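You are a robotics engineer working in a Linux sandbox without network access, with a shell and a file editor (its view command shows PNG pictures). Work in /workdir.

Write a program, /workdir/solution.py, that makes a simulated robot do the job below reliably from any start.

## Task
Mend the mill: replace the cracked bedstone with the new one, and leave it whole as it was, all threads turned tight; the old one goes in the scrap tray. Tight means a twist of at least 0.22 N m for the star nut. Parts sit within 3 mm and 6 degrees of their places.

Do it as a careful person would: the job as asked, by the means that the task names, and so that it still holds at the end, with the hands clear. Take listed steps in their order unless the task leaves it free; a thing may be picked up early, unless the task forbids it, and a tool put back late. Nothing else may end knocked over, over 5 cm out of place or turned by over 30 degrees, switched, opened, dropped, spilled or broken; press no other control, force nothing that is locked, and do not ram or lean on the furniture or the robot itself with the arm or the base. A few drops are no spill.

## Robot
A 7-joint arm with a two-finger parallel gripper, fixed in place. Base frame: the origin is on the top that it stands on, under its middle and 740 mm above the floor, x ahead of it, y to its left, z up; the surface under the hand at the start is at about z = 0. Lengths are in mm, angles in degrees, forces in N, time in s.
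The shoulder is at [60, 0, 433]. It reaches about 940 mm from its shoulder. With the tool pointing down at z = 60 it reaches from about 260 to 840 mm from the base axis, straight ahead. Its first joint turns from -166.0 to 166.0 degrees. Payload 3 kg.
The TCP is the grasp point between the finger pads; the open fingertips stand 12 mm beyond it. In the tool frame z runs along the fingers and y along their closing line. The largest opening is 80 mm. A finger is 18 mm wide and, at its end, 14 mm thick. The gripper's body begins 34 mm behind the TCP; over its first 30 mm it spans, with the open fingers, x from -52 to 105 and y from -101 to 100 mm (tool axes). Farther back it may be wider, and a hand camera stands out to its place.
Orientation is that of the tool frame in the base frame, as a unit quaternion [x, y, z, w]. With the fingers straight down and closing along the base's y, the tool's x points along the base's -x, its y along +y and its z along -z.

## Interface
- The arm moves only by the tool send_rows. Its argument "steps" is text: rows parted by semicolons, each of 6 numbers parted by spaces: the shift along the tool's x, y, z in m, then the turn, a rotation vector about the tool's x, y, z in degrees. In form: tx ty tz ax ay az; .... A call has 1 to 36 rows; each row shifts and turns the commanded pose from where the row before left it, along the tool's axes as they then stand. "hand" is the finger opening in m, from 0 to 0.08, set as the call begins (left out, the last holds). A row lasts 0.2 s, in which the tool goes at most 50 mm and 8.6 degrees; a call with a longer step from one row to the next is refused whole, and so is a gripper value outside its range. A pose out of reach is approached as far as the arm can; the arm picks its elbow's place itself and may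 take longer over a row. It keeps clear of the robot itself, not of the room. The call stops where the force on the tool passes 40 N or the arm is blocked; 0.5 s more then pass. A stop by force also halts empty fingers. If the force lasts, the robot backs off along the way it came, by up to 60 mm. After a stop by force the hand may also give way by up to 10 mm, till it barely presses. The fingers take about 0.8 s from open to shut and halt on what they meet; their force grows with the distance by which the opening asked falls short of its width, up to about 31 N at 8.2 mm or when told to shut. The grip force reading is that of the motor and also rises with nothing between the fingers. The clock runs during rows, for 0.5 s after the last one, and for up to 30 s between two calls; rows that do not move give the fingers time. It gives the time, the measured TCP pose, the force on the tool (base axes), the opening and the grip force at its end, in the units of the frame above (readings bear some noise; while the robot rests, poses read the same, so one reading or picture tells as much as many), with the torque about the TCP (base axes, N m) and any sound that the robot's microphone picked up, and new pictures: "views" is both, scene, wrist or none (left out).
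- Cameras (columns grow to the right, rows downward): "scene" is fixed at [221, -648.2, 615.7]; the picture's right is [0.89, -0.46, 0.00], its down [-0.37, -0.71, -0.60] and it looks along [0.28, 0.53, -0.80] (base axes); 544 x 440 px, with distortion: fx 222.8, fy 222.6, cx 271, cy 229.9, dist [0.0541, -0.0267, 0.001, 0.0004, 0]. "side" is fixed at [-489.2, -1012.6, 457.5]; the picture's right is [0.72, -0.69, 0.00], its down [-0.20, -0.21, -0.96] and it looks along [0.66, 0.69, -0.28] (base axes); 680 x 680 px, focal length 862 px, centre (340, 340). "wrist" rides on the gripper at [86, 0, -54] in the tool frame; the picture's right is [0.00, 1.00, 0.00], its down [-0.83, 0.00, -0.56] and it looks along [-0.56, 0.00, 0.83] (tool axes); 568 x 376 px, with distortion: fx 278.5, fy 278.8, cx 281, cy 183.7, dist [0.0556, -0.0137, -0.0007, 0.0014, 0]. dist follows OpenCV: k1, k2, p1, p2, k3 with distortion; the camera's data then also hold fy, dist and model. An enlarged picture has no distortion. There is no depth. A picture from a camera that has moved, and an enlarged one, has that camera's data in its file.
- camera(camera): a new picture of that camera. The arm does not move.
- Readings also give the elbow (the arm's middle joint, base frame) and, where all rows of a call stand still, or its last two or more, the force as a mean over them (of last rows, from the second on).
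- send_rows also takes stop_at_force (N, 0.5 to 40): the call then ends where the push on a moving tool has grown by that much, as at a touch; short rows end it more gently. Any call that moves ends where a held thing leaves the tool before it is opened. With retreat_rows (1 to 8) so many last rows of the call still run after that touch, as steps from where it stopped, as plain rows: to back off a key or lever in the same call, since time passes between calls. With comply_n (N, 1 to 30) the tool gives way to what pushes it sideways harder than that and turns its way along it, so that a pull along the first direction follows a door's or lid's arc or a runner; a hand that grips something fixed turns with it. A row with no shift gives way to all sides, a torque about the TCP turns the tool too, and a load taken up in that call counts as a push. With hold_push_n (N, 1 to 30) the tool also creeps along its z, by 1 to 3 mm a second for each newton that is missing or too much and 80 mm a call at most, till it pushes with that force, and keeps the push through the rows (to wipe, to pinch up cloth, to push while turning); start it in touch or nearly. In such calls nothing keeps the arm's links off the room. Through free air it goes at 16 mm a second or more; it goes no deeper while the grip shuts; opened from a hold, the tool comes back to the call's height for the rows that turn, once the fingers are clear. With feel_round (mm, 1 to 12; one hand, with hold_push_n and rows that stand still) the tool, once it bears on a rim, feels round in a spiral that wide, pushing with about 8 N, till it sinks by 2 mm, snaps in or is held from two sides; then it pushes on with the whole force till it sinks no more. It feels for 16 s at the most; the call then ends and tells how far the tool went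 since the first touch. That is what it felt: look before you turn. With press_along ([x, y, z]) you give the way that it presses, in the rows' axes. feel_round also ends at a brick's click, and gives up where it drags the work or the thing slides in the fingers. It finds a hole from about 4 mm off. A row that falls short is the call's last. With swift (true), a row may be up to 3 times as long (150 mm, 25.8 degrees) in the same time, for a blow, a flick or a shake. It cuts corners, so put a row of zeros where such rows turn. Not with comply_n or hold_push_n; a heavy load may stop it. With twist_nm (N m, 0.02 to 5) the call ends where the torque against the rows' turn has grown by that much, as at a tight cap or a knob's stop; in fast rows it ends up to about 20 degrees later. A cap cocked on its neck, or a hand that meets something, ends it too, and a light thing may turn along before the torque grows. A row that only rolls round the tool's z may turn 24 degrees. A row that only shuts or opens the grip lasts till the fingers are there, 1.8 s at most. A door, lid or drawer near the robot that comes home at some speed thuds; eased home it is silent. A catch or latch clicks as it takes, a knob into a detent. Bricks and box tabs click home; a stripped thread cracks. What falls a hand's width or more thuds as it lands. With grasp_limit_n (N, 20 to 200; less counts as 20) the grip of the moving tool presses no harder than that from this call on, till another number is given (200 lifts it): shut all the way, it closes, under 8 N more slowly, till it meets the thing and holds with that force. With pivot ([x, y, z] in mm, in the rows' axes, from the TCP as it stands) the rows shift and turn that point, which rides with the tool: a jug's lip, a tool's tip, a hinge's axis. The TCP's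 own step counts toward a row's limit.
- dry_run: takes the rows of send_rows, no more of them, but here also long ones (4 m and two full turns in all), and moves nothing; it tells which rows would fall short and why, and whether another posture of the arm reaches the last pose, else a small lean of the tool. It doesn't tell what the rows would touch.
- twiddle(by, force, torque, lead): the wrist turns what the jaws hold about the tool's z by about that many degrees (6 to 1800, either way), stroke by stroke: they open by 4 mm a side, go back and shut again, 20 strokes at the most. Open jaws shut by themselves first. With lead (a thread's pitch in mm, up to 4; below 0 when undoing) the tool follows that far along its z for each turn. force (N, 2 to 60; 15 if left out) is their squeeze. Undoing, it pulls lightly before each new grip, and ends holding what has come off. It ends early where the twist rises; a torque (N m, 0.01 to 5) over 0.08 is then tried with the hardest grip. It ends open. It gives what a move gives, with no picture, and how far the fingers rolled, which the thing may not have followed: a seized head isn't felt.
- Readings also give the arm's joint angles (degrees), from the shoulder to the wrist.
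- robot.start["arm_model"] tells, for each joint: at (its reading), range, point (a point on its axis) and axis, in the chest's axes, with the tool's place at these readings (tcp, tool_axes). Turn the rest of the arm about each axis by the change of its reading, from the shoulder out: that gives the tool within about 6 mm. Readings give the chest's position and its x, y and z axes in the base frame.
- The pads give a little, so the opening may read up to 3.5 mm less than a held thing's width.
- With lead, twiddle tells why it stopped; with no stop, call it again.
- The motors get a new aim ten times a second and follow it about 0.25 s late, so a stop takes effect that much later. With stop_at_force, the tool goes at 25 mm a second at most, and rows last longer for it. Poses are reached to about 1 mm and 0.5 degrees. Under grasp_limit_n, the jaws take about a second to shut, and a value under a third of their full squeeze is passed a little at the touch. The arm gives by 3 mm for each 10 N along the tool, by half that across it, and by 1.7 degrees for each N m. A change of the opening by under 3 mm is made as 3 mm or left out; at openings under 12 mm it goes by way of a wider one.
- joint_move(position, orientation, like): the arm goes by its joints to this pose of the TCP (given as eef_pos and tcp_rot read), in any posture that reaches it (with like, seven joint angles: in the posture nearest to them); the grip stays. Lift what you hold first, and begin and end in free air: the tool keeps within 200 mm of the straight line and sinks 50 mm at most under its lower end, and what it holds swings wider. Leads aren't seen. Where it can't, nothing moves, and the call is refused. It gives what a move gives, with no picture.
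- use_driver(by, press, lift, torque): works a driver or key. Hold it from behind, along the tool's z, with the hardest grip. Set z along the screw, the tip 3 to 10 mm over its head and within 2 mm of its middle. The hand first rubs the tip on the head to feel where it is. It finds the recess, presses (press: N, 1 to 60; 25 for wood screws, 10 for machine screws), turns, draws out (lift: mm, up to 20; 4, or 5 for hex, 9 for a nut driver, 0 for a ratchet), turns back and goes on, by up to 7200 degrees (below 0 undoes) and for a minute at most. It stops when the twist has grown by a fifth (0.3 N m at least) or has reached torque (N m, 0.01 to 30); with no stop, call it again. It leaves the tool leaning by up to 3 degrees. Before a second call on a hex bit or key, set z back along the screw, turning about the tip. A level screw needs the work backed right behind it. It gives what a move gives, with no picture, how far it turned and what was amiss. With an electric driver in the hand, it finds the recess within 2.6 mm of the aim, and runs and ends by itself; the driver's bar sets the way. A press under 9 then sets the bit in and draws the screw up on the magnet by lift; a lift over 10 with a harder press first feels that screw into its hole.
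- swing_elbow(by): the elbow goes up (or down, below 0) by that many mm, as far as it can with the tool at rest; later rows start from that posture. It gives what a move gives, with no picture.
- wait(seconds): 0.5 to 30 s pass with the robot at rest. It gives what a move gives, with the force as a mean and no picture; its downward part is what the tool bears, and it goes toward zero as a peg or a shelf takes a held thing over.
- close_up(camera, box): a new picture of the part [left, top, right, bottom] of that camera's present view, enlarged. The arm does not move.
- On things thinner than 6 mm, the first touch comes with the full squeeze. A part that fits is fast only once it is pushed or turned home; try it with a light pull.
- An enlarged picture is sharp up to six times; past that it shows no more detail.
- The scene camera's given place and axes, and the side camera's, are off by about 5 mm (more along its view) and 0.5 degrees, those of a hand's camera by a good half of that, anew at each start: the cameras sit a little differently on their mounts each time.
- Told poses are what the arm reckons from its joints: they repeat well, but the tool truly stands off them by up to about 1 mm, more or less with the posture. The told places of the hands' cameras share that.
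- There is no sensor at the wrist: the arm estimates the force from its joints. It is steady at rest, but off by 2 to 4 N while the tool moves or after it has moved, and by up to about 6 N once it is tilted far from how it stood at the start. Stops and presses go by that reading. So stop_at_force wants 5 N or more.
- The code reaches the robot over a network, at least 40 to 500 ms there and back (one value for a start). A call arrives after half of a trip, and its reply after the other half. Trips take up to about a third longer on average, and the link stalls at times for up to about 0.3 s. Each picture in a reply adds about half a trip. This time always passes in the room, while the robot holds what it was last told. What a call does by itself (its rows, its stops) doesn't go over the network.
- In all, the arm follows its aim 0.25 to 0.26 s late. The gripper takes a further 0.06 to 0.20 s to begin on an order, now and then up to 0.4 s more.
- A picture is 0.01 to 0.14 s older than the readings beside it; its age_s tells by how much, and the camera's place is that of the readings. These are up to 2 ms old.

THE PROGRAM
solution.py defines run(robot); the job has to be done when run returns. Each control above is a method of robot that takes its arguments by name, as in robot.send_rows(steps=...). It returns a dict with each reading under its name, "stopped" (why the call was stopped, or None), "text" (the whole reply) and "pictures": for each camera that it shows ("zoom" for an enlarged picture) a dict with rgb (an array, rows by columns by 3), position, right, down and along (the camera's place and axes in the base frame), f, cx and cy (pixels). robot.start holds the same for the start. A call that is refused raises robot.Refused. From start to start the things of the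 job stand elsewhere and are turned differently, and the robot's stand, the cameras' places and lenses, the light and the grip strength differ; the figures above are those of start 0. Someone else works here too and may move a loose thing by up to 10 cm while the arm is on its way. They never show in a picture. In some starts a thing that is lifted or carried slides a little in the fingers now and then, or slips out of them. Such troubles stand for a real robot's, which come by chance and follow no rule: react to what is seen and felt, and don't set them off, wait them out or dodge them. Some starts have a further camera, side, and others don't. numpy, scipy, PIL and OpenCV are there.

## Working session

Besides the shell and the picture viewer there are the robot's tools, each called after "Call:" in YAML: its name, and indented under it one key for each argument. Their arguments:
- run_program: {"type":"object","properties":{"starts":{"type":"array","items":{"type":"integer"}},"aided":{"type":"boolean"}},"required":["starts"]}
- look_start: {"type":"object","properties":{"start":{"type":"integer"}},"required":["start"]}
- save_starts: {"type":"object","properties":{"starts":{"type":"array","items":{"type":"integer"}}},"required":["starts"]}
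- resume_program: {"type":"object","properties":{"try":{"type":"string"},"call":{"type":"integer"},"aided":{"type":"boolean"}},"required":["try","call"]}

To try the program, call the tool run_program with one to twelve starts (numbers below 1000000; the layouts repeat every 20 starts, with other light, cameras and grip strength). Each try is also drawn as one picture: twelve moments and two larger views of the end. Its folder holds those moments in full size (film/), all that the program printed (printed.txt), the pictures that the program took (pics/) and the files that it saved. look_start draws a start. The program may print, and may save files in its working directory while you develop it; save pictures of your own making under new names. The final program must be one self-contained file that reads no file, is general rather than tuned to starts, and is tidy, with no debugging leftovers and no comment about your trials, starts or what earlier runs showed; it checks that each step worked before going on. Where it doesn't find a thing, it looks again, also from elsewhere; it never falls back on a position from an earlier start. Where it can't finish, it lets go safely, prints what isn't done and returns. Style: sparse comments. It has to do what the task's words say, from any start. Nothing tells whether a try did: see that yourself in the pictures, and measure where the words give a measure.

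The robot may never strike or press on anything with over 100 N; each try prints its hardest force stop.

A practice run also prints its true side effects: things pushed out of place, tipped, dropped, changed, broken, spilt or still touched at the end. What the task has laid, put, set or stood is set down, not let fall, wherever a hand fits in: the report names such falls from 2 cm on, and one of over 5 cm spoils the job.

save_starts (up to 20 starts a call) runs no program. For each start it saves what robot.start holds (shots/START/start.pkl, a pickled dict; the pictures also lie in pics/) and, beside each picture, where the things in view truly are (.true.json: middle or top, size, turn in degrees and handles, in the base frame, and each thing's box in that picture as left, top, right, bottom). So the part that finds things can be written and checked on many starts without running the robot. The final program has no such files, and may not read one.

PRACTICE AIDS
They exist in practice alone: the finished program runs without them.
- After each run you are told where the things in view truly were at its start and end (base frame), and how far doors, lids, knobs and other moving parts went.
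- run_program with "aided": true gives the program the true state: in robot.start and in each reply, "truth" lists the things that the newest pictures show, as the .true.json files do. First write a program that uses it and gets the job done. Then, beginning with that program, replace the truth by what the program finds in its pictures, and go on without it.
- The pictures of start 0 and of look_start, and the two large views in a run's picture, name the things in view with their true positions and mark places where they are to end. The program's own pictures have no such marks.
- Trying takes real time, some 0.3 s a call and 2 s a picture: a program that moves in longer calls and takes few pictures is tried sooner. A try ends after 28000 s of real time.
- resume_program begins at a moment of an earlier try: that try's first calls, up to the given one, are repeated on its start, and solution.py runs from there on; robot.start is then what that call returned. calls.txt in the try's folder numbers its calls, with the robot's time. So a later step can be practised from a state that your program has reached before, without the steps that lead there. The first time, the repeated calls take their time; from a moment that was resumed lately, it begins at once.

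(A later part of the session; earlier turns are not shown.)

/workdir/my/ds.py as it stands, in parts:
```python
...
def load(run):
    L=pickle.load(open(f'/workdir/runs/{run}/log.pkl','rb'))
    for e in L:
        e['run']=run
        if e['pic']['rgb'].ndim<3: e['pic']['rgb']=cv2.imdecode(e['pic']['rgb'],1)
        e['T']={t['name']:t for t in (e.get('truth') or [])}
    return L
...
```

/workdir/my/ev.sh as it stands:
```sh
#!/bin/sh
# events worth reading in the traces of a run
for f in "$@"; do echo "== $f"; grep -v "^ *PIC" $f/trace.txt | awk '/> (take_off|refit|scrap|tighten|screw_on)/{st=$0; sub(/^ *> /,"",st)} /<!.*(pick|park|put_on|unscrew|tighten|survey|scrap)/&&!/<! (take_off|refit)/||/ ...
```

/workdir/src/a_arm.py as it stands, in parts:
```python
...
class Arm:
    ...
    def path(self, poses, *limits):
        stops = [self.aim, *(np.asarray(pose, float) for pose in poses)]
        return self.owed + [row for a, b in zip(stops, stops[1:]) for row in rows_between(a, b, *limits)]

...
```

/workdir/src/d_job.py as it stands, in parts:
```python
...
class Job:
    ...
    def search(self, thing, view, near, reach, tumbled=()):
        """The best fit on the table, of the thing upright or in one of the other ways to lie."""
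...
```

Call:
run_program:
  starts: [200,201,202,203,204,205,206,207,208,209,210,211]
  aided: true

```text
start 200: the program ran to its end; ended at 724 s after 419 calls; force stops 0; side effects: none; picture: runs/036_start200/film.png
truly, at the start (base frame, mm): new bedstone middle [43.0, -472.0, 9.0], turned 65.0 degrees; runner stone middle [158.0, -350.0, 81.0], turned -90.0 degrees; mill hopper middle [158.0, -350.0, 92.0], turned -90.0 degrees; mill crank middle [158.0, -387.0, 132.0], turned -90.0 degrees; brass collar middle [158.0, -350.0, 150.0], turned -90.0 degrees; star nut middle [158.0, -350.0, 164.0], turned -90.0 degrees; scrap tray top [165.0, -588.0, 4.0], turned 97.0 degrees; leaflet middle [385.0, -441.0, 133.0], turned -95.0 degrees; scrap tray middle [165.0, -588.0, 13.0], turned 97.0 degrees
truly, at the end (base frame, mm): new bedstone middle [158.0, -350.0, 64.0], turned 90.0 degrees; runner stone middle [158.0, -350.0, 82.0], turned -90.0 degrees; mill hopper middle [158.0, -350.0, 92.0], turned -90.0 degrees; mill crank middle [158.0, -386.0, 132.0], turned -91.0 degrees; brass collar middle [158.0, -350.0, 150.0], turned -90.0 degrees; star nut middle [158.0, -350.0, 164.0], turned -107.0 degrees; cracked bedstone middle [166.0, -587.0, 13.0], turned -37.0 degrees; scrap tray top [165.0, -588.0, 4.0], turned 97.0 degrees; leaflet middle [385.0, -441.0, 133.0], turned -95.0 degrees; scrap tray middle [165.0, -588.0, 13.0], turned 97.0 degrees
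The mill is mended.

start 201: the program ran to its end; ended at 724 s after 430 calls; force stops 0; side effects: none; picture: runs/036_start201/film.png
truly, at the start (base frame, mm): new bedstone middle [668.0, 52.0, 9.0], turned -93.0 degrees; mill hopper middle [500.0, 158.0, 92.0], turned 0.0 degrees; mill crank middle [537.0, 158.0, 132.0], turned 0.0 degrees; brass collar middle [500.0, 158.0, 150.0], turned 0.0 degrees; star nut middle [500.0, 158.0, 164.0], turned 0.0 degrees; scrap tray top [810.0, 138.0, 4.0], turned 0.0 degrees
truly, at the end (base frame, mm): new bedstone middle [500.0, 158.0, 64.0], turned -90.0 degrees; runner stone middle [500.0, 159.0, 82.0], turned 0.0 degrees; mill hopper middle [500.0, 157.0, 92.0], turned 8.0 degrees; mill crank middle [536.0, 159.0, 132.0], turned 1.0 degrees; brass collar middle [499.0, 158.0, 150.0], turned -1.0 degrees; star nut middle [500.0, 158.0, 164.0], turned -22.0 degrees; cracked bedstone middle [809.0, 138.0, 13.0], turned -45.0 degrees; scrap tray top [811.0, 138.0, 4.0], turned 0.0 degrees; leaflet middle [434.0, 438.0, 133.0], turned 8.0 degrees; peg board middle [210.0, 228.0, 27.0], turned 0.0 degrees; scrap tray middle [811.0, 138.0, 13.0], turned 0.0 degrees
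The mill is mended.

start 202: the program ran to its end; ended at 685 s after 389 calls; force stops 0; side effects: none; picture: runs/036_start202/film.png
truly, at the start (base frame, mm): new bedstone middle [647.0, 8.0, 9.0], turned 52.0 degrees; runner stone middle [550.0, 108.0, 81.0], turned 0.0 degrees; mill hopper middle [550.0, 108.0, 92.0], turned 0.0 degrees; mill crank middle [587.0, 108.0, 132.0], turned 0.0 degrees; brass collar middle [550.0, 108.0, 150.0], turned 0.0 degrees; star nut middle [550.0, 108.0, 164.0], turned 0.0 degrees; scrap tray top [788.0, 81.0, 4.0], turned 144.0 degrees; leaflet middle [516.0, 364.0, 133.0], turned 2.0 degrees
truly, at the end (base frame, mm): new bedstone middle [550.0, 108.0, 64.0], turned 90.0 degrees; runner stone middle [550.0, 108.0, 82.0], turned 0.0 degrees; mill hopper middle [550.0, 108.0, 92.0], turned 0.0 degrees; mill crank middle [586.0, 109.0, 132.0], turned 1.0 degrees; brass collar middle [549.0, 108.0, 150.0], turned 0.0 degrees; star nut middle [550.0, 108.0, 164.0], turned -20.0 degrees; cracked bedstone middle [788.0, 83.0, 13.0], turned -171.0 degrees; scrap tray top [788.0, 81.0, 4.0], turned 144.0 degrees; leaflet middle [516.0, 364.0, 133.0], turned 2.0 degrees; scrap tray middle [788.0, 81.0, 13.0], turned 144.0 degrees; peg board middle [260.0, 178.0, 27.0], turned 0.0 degrees
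The mill is mended.

start 203: the program ran to its end; ended at 509 s after 296 calls; force stops 0; side effects: pm hopper on the floor; picture: runs/036_start203/film.png
truly, at the start (base frame, mm): new bedstone middle [500.0, 339.0, 9.0], turned 65.0 degrees; runner stone middle [400.0, 258.0, 81.0], turned 0.0 degrees; mill hopper middle [400.0, 258.0, 92.0], turned 0.0 degrees; mill crank middle [436.0, 258.0, 132.0], turned 0.0 degrees; brass collar middle [400.0, 258.0, 150.0], turned 0.0 degrees; star nut middle [400.0, 258.0, 164.0], turned 0.0 degrees; scrap tray top [710.0, 238.0, 4.0], turned 0.0 degrees
truly, at the end (base frame, mm): new bedstone middle [400.0, 258.0, 64.0], turned 0.0 degrees; runner stone middle [399.0, 259.0, 82.0], turned 0.0 degrees; mill hopper middle [4237.0, -2246.0, -701.0], turned -19.0 degrees; mill crank middle [736.0, 53.0, 20.0], turned -135.0 degrees; brass collar middle [661.0, 68.0, 4.0], turned -38.0 degrees; star nut middle [600.0, 97.0, 10.0], turned 61.0 degrees; cracked bedstone middle [708.0, 238.0, 13.0], turned -61.0 degrees; scrap tray top [712.0, 240.0, 4.0], turned 0.0 degrees; scrap tray middle [712.0, 240.0, 13.0], turned 0.0 degrees
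Stopped: the hopper is nowhere to be seen. Not done: fitting the hopper, fitting the crank, fitting the collar, fitting the star nut, screwing the star nut down, tightening the star nut.

start 204: the program ran to its end; ended at 711 s after 420 calls; force stops 0; side effects: none; picture: runs/036_start204/film.png
truly, at the start (base frame, mm): new bedstone middle [600.0, -84.0, 9.0], turned 120.0 degrees; runner stone middle [450.0, 58.0, 81.0], turned 0.0 degrees; mill hopper middle [450.0, 58.0, 92.0], turned 0.0 degrees; mill crank middle [487.0, 58.0, 132.0], turned 0.0 degrees; brass collar middle [450.0, 58.0, 150.0], turned 0.0 degrees; star nut middle [450.0, 58.0, 164.0], turned 0.0 degrees; scrap tray top [760.0, 38.0, 4.0], turned 0.0 degrees
truly, at the end (base frame, mm): new bedstone middle [450.0, 58.0, 64.0], turned 90.0 degrees; runner stone middle [450.0, 57.0, 82.0], turned -1.0 degrees; mill hopper middle [450.0, 57.0, 92.0], turned 0.0 degrees; mill crank middle [486.0, 57.0, 132.0], turned -1.0 degrees; brass collar middle [449.0, 58.0, 150.0], turned -1.0 degrees; star nut middle [450.0, 58.0, 164.0], turned -18.0 degrees; cracked bedstone middle [758.0, 35.0, 13.0], turned -45.0 degrees; scrap tray top [761.0, 38.0, 4.0], turned 0.0 degrees; leaflet middle [416.0, 351.0, 133.0], turned 11.0 degrees; peg board middle [160.0, 128.0, 27.0], turned 0.0 degrees; scrap tray middle [761.0, 38.0, 13.0], turned 0.0 degrees
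The mill is mended.

start 205: the program ran to its end; ended at 758 s after 443 calls; force stops 0; side effects: none; picture: runs/036_start205/film.png
truly, at the start (base frame, mm): new bedstone middle [497.0, -553.0, 9.0], turned 37.0 degrees; mill hopper middle [465.0, -313.0, 92.0], turned -45.0 degrees; mill crank middle [491.0, -339.0, 132.0], turned -45.0 degrees; brass collar middle [465.0, -313.0, 150.0], turned -45.0 degrees; star nut middle [465.0, -313.0, 164.0], turned -45.0 degrees; scrap tray top [670.0, -546.0, 4.0], turned -45.0 degrees
truly, at the end (base frame, mm): new bedstone middle [465.0, -313.0, 64.0], turned 136.0 degrees; runner stone middle [465.0, -313.0, 82.0], turned -45.0 degrees; mill hopper middle [465.0, -313.0, 92.0], turned -45.0 degrees; mill crank middle [491.0, -338.0, 132.0], turned -45.0 degrees; brass collar middle [465.0, -312.0, 150.0], turned -46.0 degrees; star nut middle [465.0, -313.0, 164.0], turned -62.0 degrees; cracked bedstone middle [668.0, -546.0, 13.0], turned -90.0 degrees; scrap tray top [670.0, -546.0, 4.0], turned -45.0 degrees; leaflet middle [576.0, -88.0, 133.0], turned -45.0 degrees; peg board middle [310.0, -58.0, 27.0], turned -45.0 degrees; scrap tray middle [670.0, -546.0, 13.0], turned -45.0 degrees
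The mill is mended.

start 206: the program ran to its end; ended at 554 s after 306 calls; force stops 0; side effects: none; picture: runs/036_start206/film.png
truly, at the start (base frame, mm): new bedstone middle [681.0, 4.0, 9.0], turned 130.0 degrees; runner stone middle [550.0, 158.0, 81.0], turned 0.0 degrees; mill hopper middle [550.0, 158.0, 92.0], turned 0.0 degrees; mill crank middle [587.0, 158.0, 132.0], turned 0.0 degrees; brass collar middle [550.0, 158.0, 150.0], turned 0.0 degrees; star nut middle [550.0, 158.0, 164.0], turned 0.0 degrees; scrap tray top [860.0, 138.0, 4.0], turned 0.0 degrees; leaflet middle [570.0, 408.0, 133.0], turned 2.0 degrees; peg board middle [260.0, 228.0, 27.0], turned 0.0 degrees
truly, at the end (base frame, mm): new bedstone middle [631.0, 29.0, 9.0], turned 135.0 degrees; runner stone middle [508.0, -1.0, 9.0], turned 45.0 degrees; mill hopper middle [417.0, 211.0, 42.0], turned -45.0 degrees; mill crank middle [403.0, -135.0, 20.0], turned -44.0 degrees; brass collar middle [599.0, -61.0, 4.0], turned 3.0 degrees; star nut middle [426.0, -60.0, 10.0], turned 60.0 degrees; cracked bedstone middle [857.0, 138.0, 13.0], turned -61.0 degrees; scrap tray top [861.0, 139.0, 4.0], turned 0.0 degrees; scrap tray middle [861.0, 139.0, 13.0], turned 0.0 degrees; leaflet middle [570.0, 408.0, 133.0], turned 2.0 degrees
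Stopped: the new bedstone does not go onto the spindle. Not done: fitting the new bedstone, fitting the runner stone, fitting the hopper, fitting the crank, fitting the collar, fitting the star nut, screwing the star nut down, tightening the star nut.

start 207: the program ran to its end; ended at 679 s after 405 calls; force stops 0; side effects: none; picture: runs/036_start207/film.png
truly, at the start (base frame, mm): new bedstone middle [579.0, 115.0, 9.0], turned -26.0 degrees; runner stone middle [450.0, 58.0, 81.0], turned 0.0 degrees; mill hopper middle [450.0, 58.0, 92.0], turned 0.0 degrees; mill crank middle [487.0, 58.0, 132.0], turned 0.0 degrees; brass collar middle [450.0, 58.0, 150.0], turned 0.0 degrees; star nut middle [450.0, 58.0, 164.0], turned 0.0 degrees; scrap tray top [760.0, 38.0, 4.0], turned 0.0 degrees
truly, at the end (base frame, mm): new bedstone middle [450.0, 58.0, 64.0], turned -90.0 degrees; runner stone middle [450.0, 58.0, 82.0], turned 0.0 degrees; mill hopper middle [451.0, 57.0, 92.0], turned 0.0 degrees; mill crank middle [486.0, 57.0, 132.0], turned -1.0 degrees; brass collar middle [449.0, 58.0, 150.0], turned 0.0 degrees; star nut middle [450.0, 58.0, 164.0], turned -17.0 degrees; cracked bedstone middle [759.0, 39.0, 13.0], turned -45.0 degrees; scrap tray top [761.0, 39.0, 4.0], turned 0.0 degrees; leaflet middle [358.0, 328.0, 133.0], turned -2.0 degrees; peg board middle [160.0, 128.0, 27.0], turned 0.0 degrees; scrap tray middle [761.0, 39.0, 13.0], turned 0.0 degrees
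The mill is mended.

start 208: the program ran to its end; ended at 787 s after 393 calls; force stops 0; side effects: none; picture: runs/036_start208/film.png
truly, at the start (base frame, mm): new bedstone middle [736.0, 41.0, 9.0], turned 0.0 degrees; runner stone middle [500.0, 158.0, 81.0], turned 0.0 degrees; mill hopper middle [500.0, 158.0, 92.0], turned 0.0 degrees; mill crank middle [537.0, 158.0, 132.0], turned 0.0 degrees; brass collar middle [500.0, 158.0, 150.0], turned 0.0 degrees; star nut middle [500.0, 158.0, 164.0], turned 0.0 degrees; scrap tray top [710.0, 185.0, 4.0], turned 120.0 degrees; leaflet middle [486.0, 468.0, 133.0], turned -10.0 degrees
truly, at the end (base frame, mm): new bedstone middle [500.0, 158.0, 64.0], turned 1.0 degrees; runner stone middle [500.0, 158.0, 82.0], turned 0.0 degrees; mill hopper middle [499.0, 160.0, 92.0], turned 0.0 degrees; mill crank middle [536.0, 157.0, 132.0], turned -1.0 degrees; brass collar middle [499.0, 158.0, 150.0], turned 1.0 degrees; star nut middle [500.0, 158.0, 164.0], turned -16.0 degrees; cracked bedstone middle [709.0, 183.0, 13.0], turned -15.0 degrees; scrap tray top [711.0, 186.0, 4.0], turned 120.0 degrees; scrap tray middle [711.0, 186.0, 13.0], turned 120.0 degrees; leaflet middle [486.0, 468.0, 133.0], turned -10.0 degrees; peg board middle [210.0, 228.0, 27.0], turned 0.0 degrees
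The mill is mended.

start 209: the program ran to its end; ended at 800 s after 414 calls; force stops 0; side effects: none; picture: runs/036_start209/film.png
truly, at the start (base frame, mm): new bedstone middle [635.0, -14.0, 9.0], turned 142.0 degrees; runner stone middle [450.0, 108.0, 81.0], turned 0.0 degrees; mill hopper middle [450.0, 108.0, 92.0], turned 0.0 degrees; mill crank middle [487.0, 108.0, 132.0], turned 0.0 degrees; brass collar middle [450.0, 108.0, 150.0], turned 0.0 degrees; star nut middle [450.0, 108.0, 164.0], turned 0.0 degrees; scrap tray top [668.0, 127.0, 4.0], turned 152.0 degrees; scrap tray middle [668.0, 127.0, 13.0], turned 152.0 degrees
truly, at the end (base frame, mm): new bedstone middle [450.0, 108.0, 64.0], turned -180.0 degrees; runner stone middle [450.0, 108.0, 82.0], turned 0.0 degrees; mill hopper middle [451.0, 109.0, 92.0], turned -5.0 degrees; mill crank middle [486.0, 107.0, 132.0], turned -2.0 degrees; brass collar middle [449.0, 108.0, 150.0], turned -3.0 degrees; star nut middle [450.0, 108.0, 164.0], turned -16.0 degrees; cracked bedstone middle [667.0, 127.0, 13.0], turned -163.0 degrees; scrap tray top [668.0, 127.0, 4.0], turned 152.0 degrees; leaflet middle [363.0, 367.0, 133.0], turned 11.0 degrees; scrap tray middle [668.0, 127.0, 13.0], turned 152.0 degrees; peg board middle [160.0, 178.0, 27.0], turned 0.0 degrees
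The mill is mended.

start 210: the program ran to its end; ended at 550 s after 315 calls; force stops 1, the hardest at 72 N; side effects: none; picture: runs/036_start210/film.png
truly, at the start (base frame, mm): new bedstone middle [670.0, 93.0, 9.0], turned -153.0 degrees; runner stone middle [500.0, 158.0, 81.0], turned 0.0 degrees; mill hopper middle [500.0, 158.0, 92.0], turned 0.0 degrees; mill crank middle [537.0, 158.0, 132.0], turned 0.0 degrees; brass collar middle [500.0, 158.0, 150.0], turned 0.0 degrees; star nut middle [500.0, 158.0, 164.0], turned 0.0 degrees; scrap tray top [810.0, 138.0, 4.0], turned 0.0 degrees
truly, at the end (base frame, mm): new bedstone middle [500.0, 158.0, 64.0], turned -90.0 degrees; runner stone middle [500.0, 158.0, 82.0], turned 0.0 degrees; mill hopper middle [500.0, 157.0, 92.0], turned 0.0 degrees; mill crank middle [537.0, 159.0, 131.0], turned 1.0 degrees; brass collar middle [597.0, 86.0, 4.0], turned 174.0 degrees; star nut middle [611.0, -35.0, 10.0], turned 15.0 degrees; cracked bedstone middle [809.0, 137.0, 13.0], turned -46.0 degrees; scrap tray top [810.0, 138.0, 4.0], turned 0.0 degrees; scrap tray middle [810.0, 138.0, 13.0], turned 0.0 degrees; leaflet middle [570.0, 455.0, 133.0], turned 12.0 degrees
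Stopped: something is in the way of the arm. Not done: fitting the collar, fitting the star nut, screwing the star nut down, tightening the star nut.

start 211: the program ran to its end; ended at 666 s after 393 calls; force stops 0; side effects: none; picture: runs/036_start211/film.png
truly, at the start (base frame, mm): new bedstone middle [498.0, 256.0, 9.0], turned -165.0 degrees; runner stone middle [350.0, 208.0, 81.0], turned 0.0 degrees; mill hopper middle [350.0, 208.0, 92.0], turned 0.0 degrees; mill crank middle [386.0, 208.0, 132.0], turned 0.0 degrees; brass collar middle [350.0, 208.0, 150.0], turned 0.0 degrees; star nut middle [350.0, 208.0, 164.0], turned 0.0 degrees; scrap tray top [660.0, 188.0, 4.0], turned 0.0 degrees; leaflet middle [308.0, 438.0, 133.0], turned -2.0 degrees
truly, at the end (base frame, mm): new bedstone middle [350.0, 208.0, 64.0], turned 180.0 degrees; runner stone middle [349.0, 208.0, 82.0], turned 0.0 degrees; mill hopper middle [351.0, 209.0, 92.0], turned 0.0 degrees; mill crank middle [386.0, 208.0, 132.0], turned -1.0 degrees; brass collar middle [349.0, 208.0, 150.0], turned 1.0 degrees; star nut middle [350.0, 208.0, 164.0], turned -19.0 degrees; cracked bedstone middle [659.0, 188.0, 13.0], turned 119.0 degrees; scrap tray top [660.0, 188.0, 4.0], turned 0.0 degrees; leaflet middle [308.0, 438.0, 133.0], turned -2.0 degrees; peg board middle [60.0, 278.0, 27.0], turned 0.0 degrees; scrap tray middle [660.0, 188.0, 13.0], turned 0.0 degrees
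The mill is mended.
```

```bash
cd /workdir; my/ev.sh runs/036_* | cut -c1-175
```

```text
== runs/036_start200
refit crank: 458s step [-59.7,-669.5,205.6,-179.6,35.2] e [0.0,0.0,0.0] F [-0.6,0.8,-0.8] Tz -0.22 gap 0.0 sw 1 stopped in row 4: the held thing left the tool; the commande he
refit crank: <! put_on Slipped('the crank slips out of the fingers')
refit crank: > find crank
== runs/036_start201
refit hopper: 412s step [371.2,205.9,280.0,-43.8,-0.0] e [0.0,0.0,0.0] F [0.5,0.8,-0.2] Tz 0.11 gap 4.8 sw 1 stopped in row 7: the held thing left the tool; the commande heard
refit hopper: <! put_on Slipped('the hopper slips out of the fingers')
refit hopper: > find hopper
refit hopper: 468s roll,pause,hold_push_n,press_along,feel_round [500.0,158.8,138.8,-1.1,0.0] e [-0.7,-2.4,-3.9] F [1.9,8.3,5.4] Tz 0.17 gap 52.8 sw 6 
== runs/036_start202
== runs/036_start203
refit hopper: 452s step [327.6,292.5,281.1,-24.8,0.1] e [0.0,0.0,0.0] F [-1.4,1.3,1.2] Tz -0.15 gap 0.0 sw 13 stopped in row 9: the held thing left the tool; the commande hear
refit hopper: <! put_on Slipped('the hopper slips out of the fingers')
refit hopper: 455s step [327.6,292.5,281.1,-24.8,0.1] e [0.1,-0.1,0.0] F [-0.5,1.2,1.0] Tz -0.22 gap 77.3 sw 13  heard: thud
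refit hopper: > find hopper
refit hopper: 458s step [327.9,292.3,260.0,47.5,20.0] e [-0.6,0.1,0.5] F [-0.9,-1.8,1.0] Tz 0.12 gap 77.3 sw 8  heard: thud
== runs/036_start204
refit runner stone: <! pick Slipped('the runner stone slips out of the fingers')
refit runner stone: > find runner stone
== runs/036_start205
refit new bedstone: < refit False 
== runs/036_start206
take_off crank: < see_in_hand None 
refit new bedstone: < refit False 
refit new bedstone: 412s roll,pause,hold_push_n,press_along,feel_round [547.5,160.3,90.7,-68.7,45.4] e [0.0,0.0,0.0] F [-1.9,0.1,3.3] Tz 0.07 gap 54.8 sw 11 stopped in row 3: 
refit new bedstone: 419s roll,pause,hold_push_n,press_along [547.5,160.3,90.5,-68.7,45.4] e [0.6,0.5,0.0] F [-2.4,0.5,10.0] Tz -0.17 gap 54.8 sw 10 
refit new bedstone: 427s roll,pause,hold_push_n,press_along,feel_round [547.6,160.6,90.4,-69.4,45.6] e [0.0,0.0,0.0] F [-2.4,-0.7,2.8] Tz -0.02 gap 54.8 sw 10 stopped in row 3
refit new bedstone: 433s roll,pause,hold_push_n,press_along [547.6,160.6,90.4,-69.4,45.6] e [0.5,0.1,0.0] F [-3.1,0.0,8.1] Tz -0.02 gap 54.8 sw 10 
refit new bedstone: < slide_home False 
refit new bedstone: 456s roll,pause,hold_push_n,press_along,feel_round [548.5,158.5,90.5,-68.6,48.7] e [0.0,0.0,0.0] F [-1.9,-3.4,3.7] Tz -0.02 gap 54.8 sw 10 stopped in row 3
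refit new bedstone: 462s roll,pause,hold_push_n,press_along [548.5,158.5,90.4,-68.6,48.7] e [0.3,0.7,0.0] F [-2.7,-0.8,8.8] Tz -0.02 gap 54.8 sw 10 
refit new bedstone: 472s roll,pause,hold_push_n,press_along,feel_round [548.2,159.3,90.3,-69.6,48.9] e [0.0,0.0,0.0] F [-2.3,0.2,3.2] Tz -0.09 gap 54.8 sw 10 stopped in row 3:
refit new bedstone: 478s roll,pause,hold_push_n,press_along [548.2,159.3,90.1,-69.6,48.9] e [0.5,0.3,0.0] F [-3.9,-0.1,9.5] Tz -0.19 gap 54.8 sw 10 
refit new bedstone: < slide_home False 
refit new bedstone: 502s roll,pause,hold_push_n,press_along,feel_round [548.7,158.0,90.3,-68.4,51.0] e [0.0,0.0,0.0] F [-2.2,-2.4,2.9] Tz -0.25 gap 54.8 sw 10 stopped in row 3
refit new bedstone: 508s roll,pause,hold_push_n,press_along [548.7,158.0,90.3,-68.4,51.0] e [0.4,0.0,-0.1] F [-3.0,-3.4,9.2] Tz -0.1 gap 54.8 sw 10 
refit new bedstone: 517s roll,pause,hold_push_n,press_along,feel_round [548.5,157.8,90.1,-69.2,51.4] e [0.0,0.0,0.0] F [-2.7,0.4,4.6] Tz -0.23 gap 54.8 sw 10 stopped in row 3:
refit new bedstone: 523s roll,pause,hold_push_n,press_along [548.5,157.8,90.1,-69.2,51.4] e [0.4,0.1,0.0] F [-2.6,1.0,8.6] Tz -0.03 gap 54.8 sw 10 
refit new bedstone: < slide_home False 
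refit new bedstone: <! put_on Trouble('the new bedstone does not go onto the spindle')
== runs/036_start207
== runs/036_start208
== runs/036_start209
refit collar: <! pick Slipped('the collar slips out of the fingers')
refit collar: > find collar
== runs/036_start210
take_off collar: 181s step [605.5,82.4,224.7,-22.0,0.3] e [0.0,0.0,0.0] F [2.0,3.3,-0.2] Tz -0.02 gap 0.0 sw 5 stopped in row 7: the held thing left the tool; the commande hea
take_off collar: <! park Slipped('the collar slips out of the fingers')
take_off collar: > find collar
refit hopper: <! put_on Slipped('the hopper slips out of the fingers')
refit hopper: > find hopper
refit collar: 541s hand [597.2,84.9,109.1,-74.8,12.6] e [0.0,0.0,0.0] F [0.3,0.1,1.4] Tz 0.05 gap 53.5 sw 5 stopped in row 4: the force on the tool passed its limit at 
refit collar: <! pick Trouble('something is in the way of the arm')
== runs/036_start211
```

```bash
cd /workdir; f=runs/036_start206/trace.txt; n=$(grep -n "> scrap" $f | head -1 | cut -d: -f1); n2=$(grep -n "> refit new" $f | head -1 | cut -d: -f1); sed -n "$((n2-6)),$((n2+135))p" $f | grep -v "^ *[<>] \(lift_off\|grasp\|see_in\|pick\)\|views\|> reachable" | cut -c1-170
```

```text
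    PIC 26
    > confirm scrap tray .
      FIT tray [862.6,138.4,0.0,-2.0,0.0,0.0] support 0.78 ERR [1.6,-0.6,-13.0] yaw -2.0 true tilt 0
    < confirm True [862.6,138.4,0.0,-2.0,0.0,0.0]
  < put_in_tray None 
< scrap True 
> refit new bedstone
    > approach new bedstone
      < reachable [679.6,7.6,20.0,-59.9,45.0] 
      341s step,hand [679.6,7.6,225.0,-59.9,45.0] e [-0.5,-1.3,-0.4] F [-1.2,0.3,3.0] Tz 0.06 gap 79.9 sw 9 
      342s hand [679.6,7.6,110.0,-59.9,45.0] e [-0.7,-0.8,0.3] F [-2.6,-0.7,3.0] Tz 0.08 gap 79.9 sw 9 
      345s stop_at_force [679.6,7.6,55.0,-59.9,45.0] e [-1.1,-0.5,-0.1] F [-2.4,-1.4,3.6] Tz -0.1 gap 79.9 sw 9 
      PIC 27
      > confirm new bedstone .
        FIT stone [681.5,7.0,20.0,40.0,0.0,0.0] support 0.93 ERR [0.5,3.0,0.0] yaw 0.0 true tilt 0
      < confirm True [681.5,7.0,20.0,40.0,0.0,0.0]
      347s move [681.5,7.0,50.0,-59.9,45.0] e [-1.1,-0.2,-0.8] F [-2.3,-0.2,4.1] Tz 0.1 gap 79.9 sw 9 
      349s stop_at_force [681.5,7.0,26.0,-59.9,45.0] e [-0.9,-0.3,-0.8] F [-3.4,0.0,3.8] Tz -0.19 gap 79.9 sw 9 
      350s step,stop_at_force [681.5,7.0,20.0,-59.9,45.0] e [-0.4,-0.3,0.2] F [-2.5,0.5,3.7] Tz -0.15 gap 79.9 sw 9 
    < approach True 
      352s pause,hand [681.5,7.0,20.0,-59.9,45.0] e [-0.3,-0.4,0.2] F [-1.8,0.9,3.4] Tz -0.15 gap 55.1 sw 9 
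        PIC 28
        FIT stone [683.8,7.9,18.3,-59.9,0.1,100.2] support 0.94 ERR [1.8,2.9,-1.7] yaw 0.3 true tilt 0
      354s stop_at_force [681.5,7.0,32.0,-59.9,45.0] e [-1.1,-0.5,-1.0] F [-3.2,0.3,0.3] Tz -0.01 gap 55.1 sw 9 
      356s step [681.5,7.0,80.0,-59.9,45.0] e [-0.5,-1.0,-0.3] F [-2.6,-0.1,1.0] Tz -0.24 gap 55.1 sw 9 
  > put_on
    < reachable [548.2,160.5,74.7,-99.9,45.0] 
    360s step [548.2,160.5,225.0,-99.9,45.0] e [-1.0,-0.2,0.2] F [-1.4,-1.7,1.8] Tz -0.09 gap 55.1 sw 3 
    360s move [548.2,160.5,213.2,-99.9,45.0] e [-0.2,-0.7,-0.2] F [-2.6,1.0,2.5] Tz -0.12 gap 55.1 sw 4 
    > update_hold
        PIC 29
        FIT stone [550.4,159.3,211.2,-99.9,-0.4,100.3] support 0.83 ERR [2.4,0.2,-1.8] yaw -0.6 true tilt 0
    < update_hold None Hold([-0.1,0.0,0.2],45.0,100.3)
    362s move [548.2,160.5,196.2,-100.3,45.0] e [-0.1,-0.6,0.2] F [-2.9,0.5,0.7] Tz -0.1 gap 55.1 sw 4 
    > pass_tip [548.2,160.5,183.7,-100.3,45.0]
      363s stop_at_force [548.2,160.5,189.7,-100.3,45.0] e [-1.0,-0.2,-0.5] F [-2.7,0.5,1.3] Tz -0.1 gap 55.1 sw 4 
      365s step,stop_at_force [548.2,160.5,183.7,-100.3,45.0] e [-0.3,-0.6,-0.2] F [-1.8,1.7,2.9] Tz -0.05 gap 55.1 sw 5 
    < pass_tip True 
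    > slide_home [548.2,160.5,74.7,-100.3,45.0]
      370s stop_at_force [548.2,160.5,80.7,-100.3,45.0] e [0.6,-0.9,-0.2] F [1.4,-0.6,2.1] Tz -0.26 gap 55.1 sw 8 
      372s step,stop_at_force [548.2,160.5,74.5,-100.3,45.0] e [0.9,-1.3,0.0] F [1.4,0.8,3.5] Tz -0.08 gap 55.1 sw 9 stopped in row 8: the force on the tool changed by as
    < slide_home True 
    374s pause,hand [548.2,160.5,74.5,-100.3,45.0] e [-0.2,-1.2,0.0] F [-1.1,0.0,2.3] Tz 0.0 gap 79.2 sw 9 
  < put_on None 
  376s step [548.2,160.5,225.0,-100.3,45.0] e [-0.9,-0.4,0.2] F [-2.9,-0.2,1.3] Tz -0.26 gap 79.2 sw 3 
  > locate new bedstone
    > see_on_spindle new bedstone
      378s step [548.2,160.6,225.0,-89.9,0.0] e [-0.4,-1.1,-0.3] F [-0.3,-0.2,0.7] Tz 0.12 gap 79.2 sw 1 
      PIC 30
      FIT stone [549.6,160.8,80.5,-24.5,0.0,0.0] support 0.59 ERR [-0.4,2.8,5.5] yaw -24.5 true tilt 0
    < see_on_spindle [548.2,160.6,80.5,-24.5,0.0,0.0] 
  < locate None [548.2,160.6,80.5,-24.5,0.0,0.0]
< refit False 
> refit new bedstone
    > locate new bedstone
      > see_on_spindle new bedstone
        380s step [548.2,160.6,225.0,-89.9,0.0] e [-0.5,-0.8,-0.3] F [-0.2,-0.1,0.7] Tz 0.08 gap 79.2 sw 1 
        PIC 31
        FIT stone [549.6,160.6,80.3,-24.5,0.0,0.0] support 0.60 ERR [-0.4,2.6,5.3] yaw -24.5 true tilt 0
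      < see_on_spindle [548.2,160.6,80.3,-24.5,0.0,0.0] 
    < locate None [548.2,160.6,80.3,-24.5,0.0,0.0]
    > approach new bedstone
      < reachable [548.2,160.6,80.3,-89.9,45.0] 
      383s step,hand [548.2,160.6,225.0,-89.9,45.0] e [-0.5,-1.3,-0.4] F [-3.1,-2.0,1.6] Tz -0.24 gap 79.2 sw 4 
      384s move [548.2,160.6,110.3,-89.9,45.0] e [-0.3,-1.1,0.3] F [-4.1,0.3,2.2] Tz -0.08 gap 79.2 sw 8 
      386s stop_at_force [548.2,160.6,86.3,-89.9,45.0] e [-1.0,-0.5,-0.4] F [-2.9,-0.3,3.7] Tz -0.02 gap 79.2 sw 9 
      387s step,stop_at_force [548.2,160.6,80.3,-89.9,45.0] e [-0.5,-0.3,-0.6] F [-2.2,0.0,2.9] Tz -0.17 gap 79.2 sw 9 
    < approach True 
      389s pause,hand [548.2,160.6,80.3,-89.9,45.0] e [0.5,-0.9,-0.3] F [-1.0,0.8,3.5] Tz -0.36 gap 54.8 sw 9 
      390s stop_at_force [548.2,160.6,92.3,-89.9,45.0] e [-0.5,-1.1,-0.9] F [-0.6,0.1,-0.5] Tz -0.1 gap 54.8 sw 9 
      392s step [548.2,160.6,210.0,-89.9,45.0] e [-1.0,-1.0,0.3] F [-3.2,-0.9,0.6] Tz -0.14 gap 54.8 sw 4 
  > put_on
    < reachable [548.3,160.3,73.9,-65.3,45.0] 
    394s step [548.3,160.3,225.0,-65.3,45.0] e [-0.7,-0.4,-0.8] F [-3.0,-2.0,2.0] Tz -0.07 gap 54.8 sw 6 
    395s move [548.3,160.3,212.4,-65.3,45.0] e [-0.5,-0.2,0.2] F [-2.3,-0.1,1.5] Tz -0.14 gap 54.8 sw 7 
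    > update_hold
        PIC 32
        FIT stone [550.4,160.7,204.9,-65.3,-0.1,67.4] support 0.62 ERR [1.4,1.7,-2.1] yaw -22.9 true tilt 0
    < update_hold None Hold([-5.7,0.0,4.6],45.1,67.4)
    397s move [547.9,161.3,203.2,-67.4,45.1] e [-0.7,-0.3,0.3] F [-3.5,-0.3,2.9] Tz -0.13 gap 54.8 sw 7 
    > pass_tip [547.9,161.3,190.7,-67.4,45.1]
      398s stop_at_force [547.9,161.3,196.7,-67.4,45.1] e [-1.0,-0.2,-0.4] F [-3.1,0.3,3.0] Tz -0.19 gap 54.8 sw 7 
      400s step,stop_at_force [547.9,161.3,190.7,-67.4,45.1] e [-0.5,-0.6,-0.6] F [-2.4,-0.8,2.4] Tz 0.03 gap 54.8 sw 7 
    < pass_tip True 
    > slide_home [547.9,161.3,81.7,-67.4,45.1]
      405s stop_at_force [547.9,161.3,90.8,-67.4,45.1] e [0.6,-1.3,0.0] F [-1.4,0.9,4.1] Tz 0.06 gap 54.8 sw 10 stopped in row 3: the force on the tool changed by as much
      406s stop_at_force [547.9,161.3,90.8,-67.4,45.1] e [0.6,-1.3,0.0] F [-1.5,-0.2,3.8] Tz 0.04 gap 54.8 sw 10 stopped in row 1: the force on the tool changed by as muc
      412s roll,pause,hold_push_n,press_along,feel_round [547.5,160.3,90.7,-68.7,45.4] e [0.0,0.0,0.0] F [-1.9,0.1,3.3] Tz 0.07 gap 54.8 sw 11 stopped in row 3: it sank a
      414s stop_at_force [547.5,160.3,90.5,-68.7,45.4] e [0.5,0.4,0.0] F [-3.0,-0.2,3.2] Tz -0.2 gap 54.8 sw 10 stopped in row 2: the force on the tool changed by as much
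      414s stop_at_force [547.5,160.3,87.7,-68.7,45.4] e [0.5,0.4,2.8] F [-2.5,-0.2,8.1] Tz -0.22 gap 54.8 sw 10 
      416s step,stop_at_force [547.5,160.3,90.5,-68.7,45.4] e [0.5,0.4,0.0] F [-2.5,0.2,4.0] Tz -0.15 gap 54.8 sw 10 stopped in row 3: the force on the tool changed by as
      419s roll,pause,hold_push_n,press_along [547.5,160.3,90.5,-68.7,45.4] e [0.6,0.5,0.0] F [-2.4,0.5,10.0] Tz -0.17 gap 54.8 sw 10 
      420s stop_at_force [548.1,160.8,87.7,-68.7,45.3] e [0.0,0.0,2.8] F [-3.2,2.1,15.9] Tz -0.2 gap 54.8 sw 10 
      422s step,stop_at_force [548.1,160.8,90.4,-68.7,45.3] e [0.0,-0.1,0.0] F [-3.4,-0.3,3.9] Tz -0.04 gap 54.8 sw 10 stopped in row 3: the force on the tool changed by 
      427s roll,pause,hold_push_n,press_along,feel_round [547.6,160.6,90.4,-69.4,45.6] e [0.0,0.0,0.0] F [-2.4,-0.7,2.8] Tz -0.02 gap 54.8 sw 10 stopped in row 3: it sank
      428s stop_at_force [547.6,160.6,87.7,-69.4,45.6] e [0.5,0.2,2.7] F [-5.0,-0.4,9.1] Tz -0.14 gap 54.8 sw 10 
      430s step,stop_at_force [547.6,160.6,90.4,-69.4,45.6] e [0.5,0.2,0.0] F [-3.3,-1.3,3.8] Tz -0.17 gap 54.8 sw 10 stopped in row 3: the force on the tool changed by a
      433s roll,pause,hold_push_n,press_along [547.6,160.6,90.4,-69.4,45.6] e [0.5,0.1,0.0] F [-3.1,0.0,8.1] Tz -0.02 gap 54.8 sw 10 
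      435s stop_at_force [548.1,160.7,90.4,-69.4,45.7] e [0.1,0.0,0.0] F [-3.9,-0.2,3.0] Tz -0.08 gap 54.8 sw 10 stopped in row 2: the force on the tool changed by as muc
      436s stop_at_force [548.1,160.7,87.7,-69.4,45.7] e [0.1,0.0,2.7] F [-5.7,-0.3,8.8] Tz -0.11 gap 54.8 sw 10 
      437s step,stop_at_force [548.1,160.7,90.4,-69.4,45.7] e [0.1,0.0,0.0] F [-3.4,-0.2,3.2] Tz -0.07 gap 54.8 sw 10 stopped in row 3: the force on the tool changed by a
    < slide_home False 
      438s stop_at_force [548.1,160.7,102.4,-69.4,45.7] e [-0.8,-0.6,-0.3] F [-1.5,-1.0,-1.1] Tz 0.08 gap 54.8 sw 10 
      440s step [548.1,160.7,210.0,-69.4,45.7] e [-0.5,-0.3,-0.3] F [-2.1,-1.1,0.3] Tz -0.11 gap 54.8 sw 7 
    > update_hold
        PIC 33
        FIT stone [550.6,160.9,202.6,-69.4,-3.0,67.4] support 0.64 ERR [1.8,1.4,-2.4] yaw -23.0 true tilt 3
    < update_hold None Hold([-5.4,0.0,4.6],48.6,67.4)
    442s move [548.2,160.7,203.0,-67.4,48.6] e [-0.2,-0.6,0.1] F [-3.1,-0.4,1.4] Tz -0.24 gap 54.8 sw 8 
```

View /workdir/runs/036_start206/film.png

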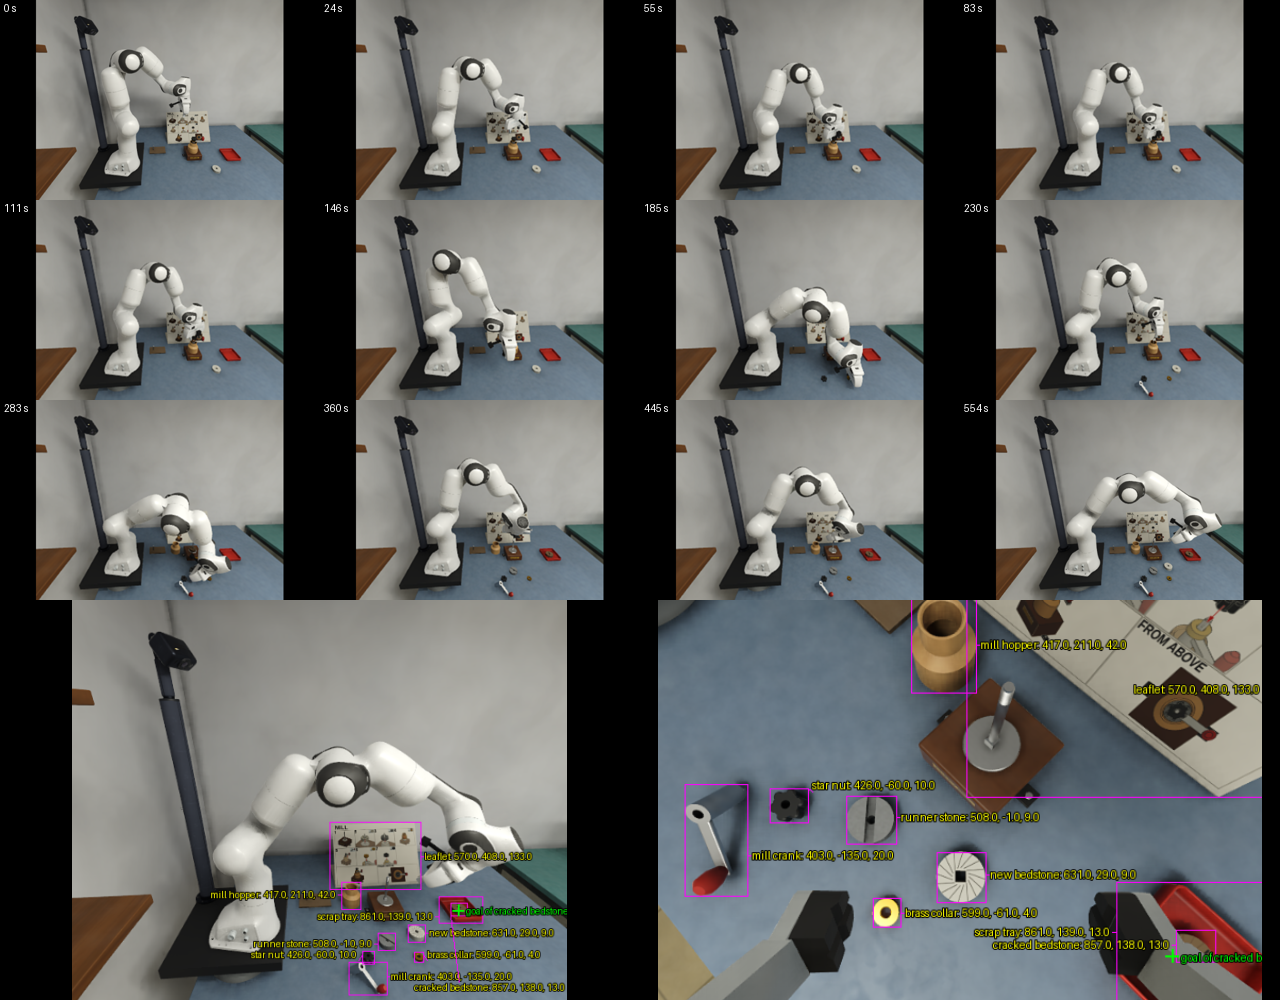

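```bash
cd /workdir; cat > my/t26.py <<'E'
import sys,glob,pickle,re,numpy as np
sys.path.insert(0,'my')
for d in sorted(glob.glob('runs/036_*')+glob.glob('runs/023_*')+glob.glob('runs/022_*')):
    L=pickle.load(open(d+'/log.pkl','rb'))
    t=[x for e in L for x in (e['truth'] or []) if x['name']=='mill hopper'][0]
    T=open(d+'/trace.txt').read()
    m=re.search(r'< survey True (\[.*?\])(\[.*?\])',T); mill,mount=eval(m[1]),eval(m[2])
    zs=re.findall(r'> see_on_spindle (.*?)\n(?:.*\n){2,4}? *FIT \w+ \S+ support (\S+) ERR \[(\S+?),(\S+?),(\S+?)\] yaw (\S+)',T)
    print(d[5:8],d[14:],np.round(np.array(mill[:2])-t['centre'][:2],1),mount[:3],mount[3:],' '.join(f'{n.split()[0][:2]}{float(z):+.0f}' for n,s,x,y,z,yw in zs))
E
python my/t26.py
```

```text
022 115 [-1.3 -0.3] [0.8, 1.2, -4.3] [0.1, -0.5, -0.0] st+2 co+2 cr+2 ho-1 ru-2 cr-1 ne-1 ru-2 ho-1 cr+3 co+1 st+2 st+2
022 123 [-0.3  0.4] [-1.6, -1.0, 1.4] [-0.1, 0.2, -0.0] st+3 co+1 cr+1 ho-1 ru-2 cr-2 cr-2 cr-1 ne-2 ru-2 ho-1 cr+2 co+1 st+3 st+3
022 124 [0. 0.] [1.3, 0.7, 1.6] [0.2, -0.5, 0.1] st+3 co+1 cr+1 ho-1 ru-1 cr-1 ne-1 ru-1 ho-1 cr+2 co+1 st+3 st+3
022 128 [ 0.8 -0.1] [-0.8, -2.0, 2.9] [0.1, -0.6, 0.3] st+2 co+1 cr+1 ho-1 ru-2 cr-2 ne-1 ru-1 ho-1 cr+2 co+0 st+3 st+2
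022 131 [-0.2  0. ] [0.7, -3.1, 0.4] [-0.0, -0.0, -0.2] st+3 co+2 cr+1 ho-1 ru-1 cr-1 ne-1 ru-1 ho-0 cr+2 co+1 st+3 st+3
022 132 [0.1 0.6] [0.7, -0.6, 3.7] [0.5, -0.1, -0.3] st+3 co+1 cr+1 ho-1 ru-1 cr-1 ne-1 ru-1 ho-1 cr+1 co+1 st+3 st+3
022 133 [ 0.6 -0.9] [-0.9, 0.1, -3.7] [0.6, 0.1, 0.1] st+2 co+2 cr+2 ho-0 ru-1
022 134 [0.8 0.1] [3.8, -0.4, -0.8] [0.3, 0.1, -0.1] st+3 co+1 cr-0 ho-1 ru-1 cr-2 ne-2 ru-1 ho-0 cr+0 co+1 st+3 st+3
022 136 [-0.2 -1.2] [-0.8, -1.2, -1.5] [0.0, 0.0, 0.3] st+3 co+1 cr+1 ho-0 ru-2 cr-2 ne-1 ru-1 ho-1 cr+2 co+1 st+2 st+3
022 137 [-0.8  0.1] [2.7, 1.0, 1.3] [0.6, 0.1, -0.2] st+2 co+1 cr+2 ho-0 ru-2 ru-1 ru-1 cr-2 ne-2 ru-2 ho-1 cr+2 co+1 st+3 st+3
022 138 [-0.2  0.6] [3.9, -1.0, 4.3] [0.1, -0.2, 0.1] st+2 co+1 cr+1 ho-1 ru-2 cr-2 ne-1 ru-2 ho-0 cr+1 co+1 st+13
022 139 [0.4 0.7] [-0.4, -0.5, -1.3] [0.5, 0.1, 0.2] st+2 co+2 cr+1 ho-0 ru-1
023 133 [ 0.7 -1. ] [-0.8, 0.1, -3.8] [0.6, 0.1, 0.2] st+0 co+1 co+1 co+1 cr+2 ho-0 ru-2 cr-1 ne-1 ru-1 ho-0 cr+3 co-0
023 134 [0.7 0. ] [3.9, -0.1, -0.6] [0.3, 0.1, -0.1] st+1 co-0 cr-0 ho-1 ru-2 cr-1 ne-2 ru-1 ho-1 cr+2 co-0 st+1 st+1
023 136 [-0.3 -1.1] [-0.7, -1.2, -1.8] [0.0, 0.0, 0.3] st+1 co-0 cr+1 ho-0 ru-2 cr-2 ne-1 ru-2 ho-0 cr+3 co-0 st+1 st+0
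023 139 [0.4 0.9] [-0.2, -0.7, -1.3] [0.5, 0.1, 0.2] st+1 co-0 cr+1 ho-1 ru-2 cr-1 ne-1 ru-1 ho-1 cr+1 co-0 st+0 st+0
036 200 [-0.3 -0.4] [0.0, -1.3, 1.6] [0.5, -0.1, 0.1] st+1 co-0 cr+1 ho-0 ru-1 cr-1 ne-1 ru-2 ho-1 cr+1 co-0 st+1 st+1
036 201 [-0.1  0.8] [-0.2, -1.5, -4.2] [0.2, -0.1, 0.2] st+1 co-0 cr+2 ho-0 ru-1 cr-2 ne-1 ru-2 ho-1 cr+2 co-0 st+1 st+1
036 202 [-0.2 -0.8] [-0.1, -1.2, -3.7] [0.2, -0.1, 0.3] st+1 co-0 cr+2 ho-0 ru-1 cr-2 ne-1 ru-1 ho-0 cr+3 co-1 st+0 st+1
036 203 [-0.3  1.3] [-2.8, 2.2, 1.8] [0.1, -0.0, 0.2] st+1 co-0 cr+2 ho-0 ru-1 cr-0 ne-1 ru-2
036 204 [-0.4 -0.6] [0.4, -1.2, -1.0] [0.3, -0.3, 0.3] st+1 co-0 cr+1 ho-0 ru-1 cr-1 ne-1 ru-1 ho-1 cr+2 co-0 st+1 st+1
036 205 [0.2 0.3] [2.8, -2.0, 7.8] [-0.0, -0.0, -0.3] st+1 co-0 cr+2 ho-1 ru-2 cr-2 ne-2 ru-2 ho-1 cr+2 co-1 st+1 st+0
036 206 [-1.8  2.6] [-2.1, -1.2, 5.6] [-0.0, -0.0, 0.3] st+0 co-1 cr+1 ho-2 ru-6 cr+6 ne+6 ne+5
036 207 [0.3 0.3] [2.1, 0.3, -6.7] [0.2, 0.0, 0.0] st+1 co+0 cr+2 ho-0 ru-1 cr-2 ne-1 ru-1 ho-0 cr+2 co-0 st+1 st+1
036 208 [0.4 0.3] [-1.5, -1.6, 5.1] [0.1, -0.4, -0.1] st+1 co-0 cr+1 ho-1 ru-1 cr-1 ne-1 ru-1 ho-1 cr+2 co-1 st+1 st+1
036 209 [-0.7  0.3] [-0.8, 1.2, -1.2] [-0.1, -0.2, -0.1] st+1 co-1 cr+0 ho-1 ru-2 cr-2 ne-2 ru-2 ho-1 cr+1 co-1 st+1 st+1
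036 210 [-0.1 -0.6] [-3.3, -2.0, -1.1] [0.5, -0.1, 0.1] st+1 co-1 cr+1 ho-1 ru-2 cr-1 ne-1 ru-1 ho-1 cr+1
036 211 [0.  0.1] [-1.5, -2.4, 0.5] [0.2, -0.6, 0.1] st+1 co-0 cr+1 ho-1 ru-1 cr-2 ne-1 ru-1 ho-0 cr+2 co-1 st+1 st+1
```

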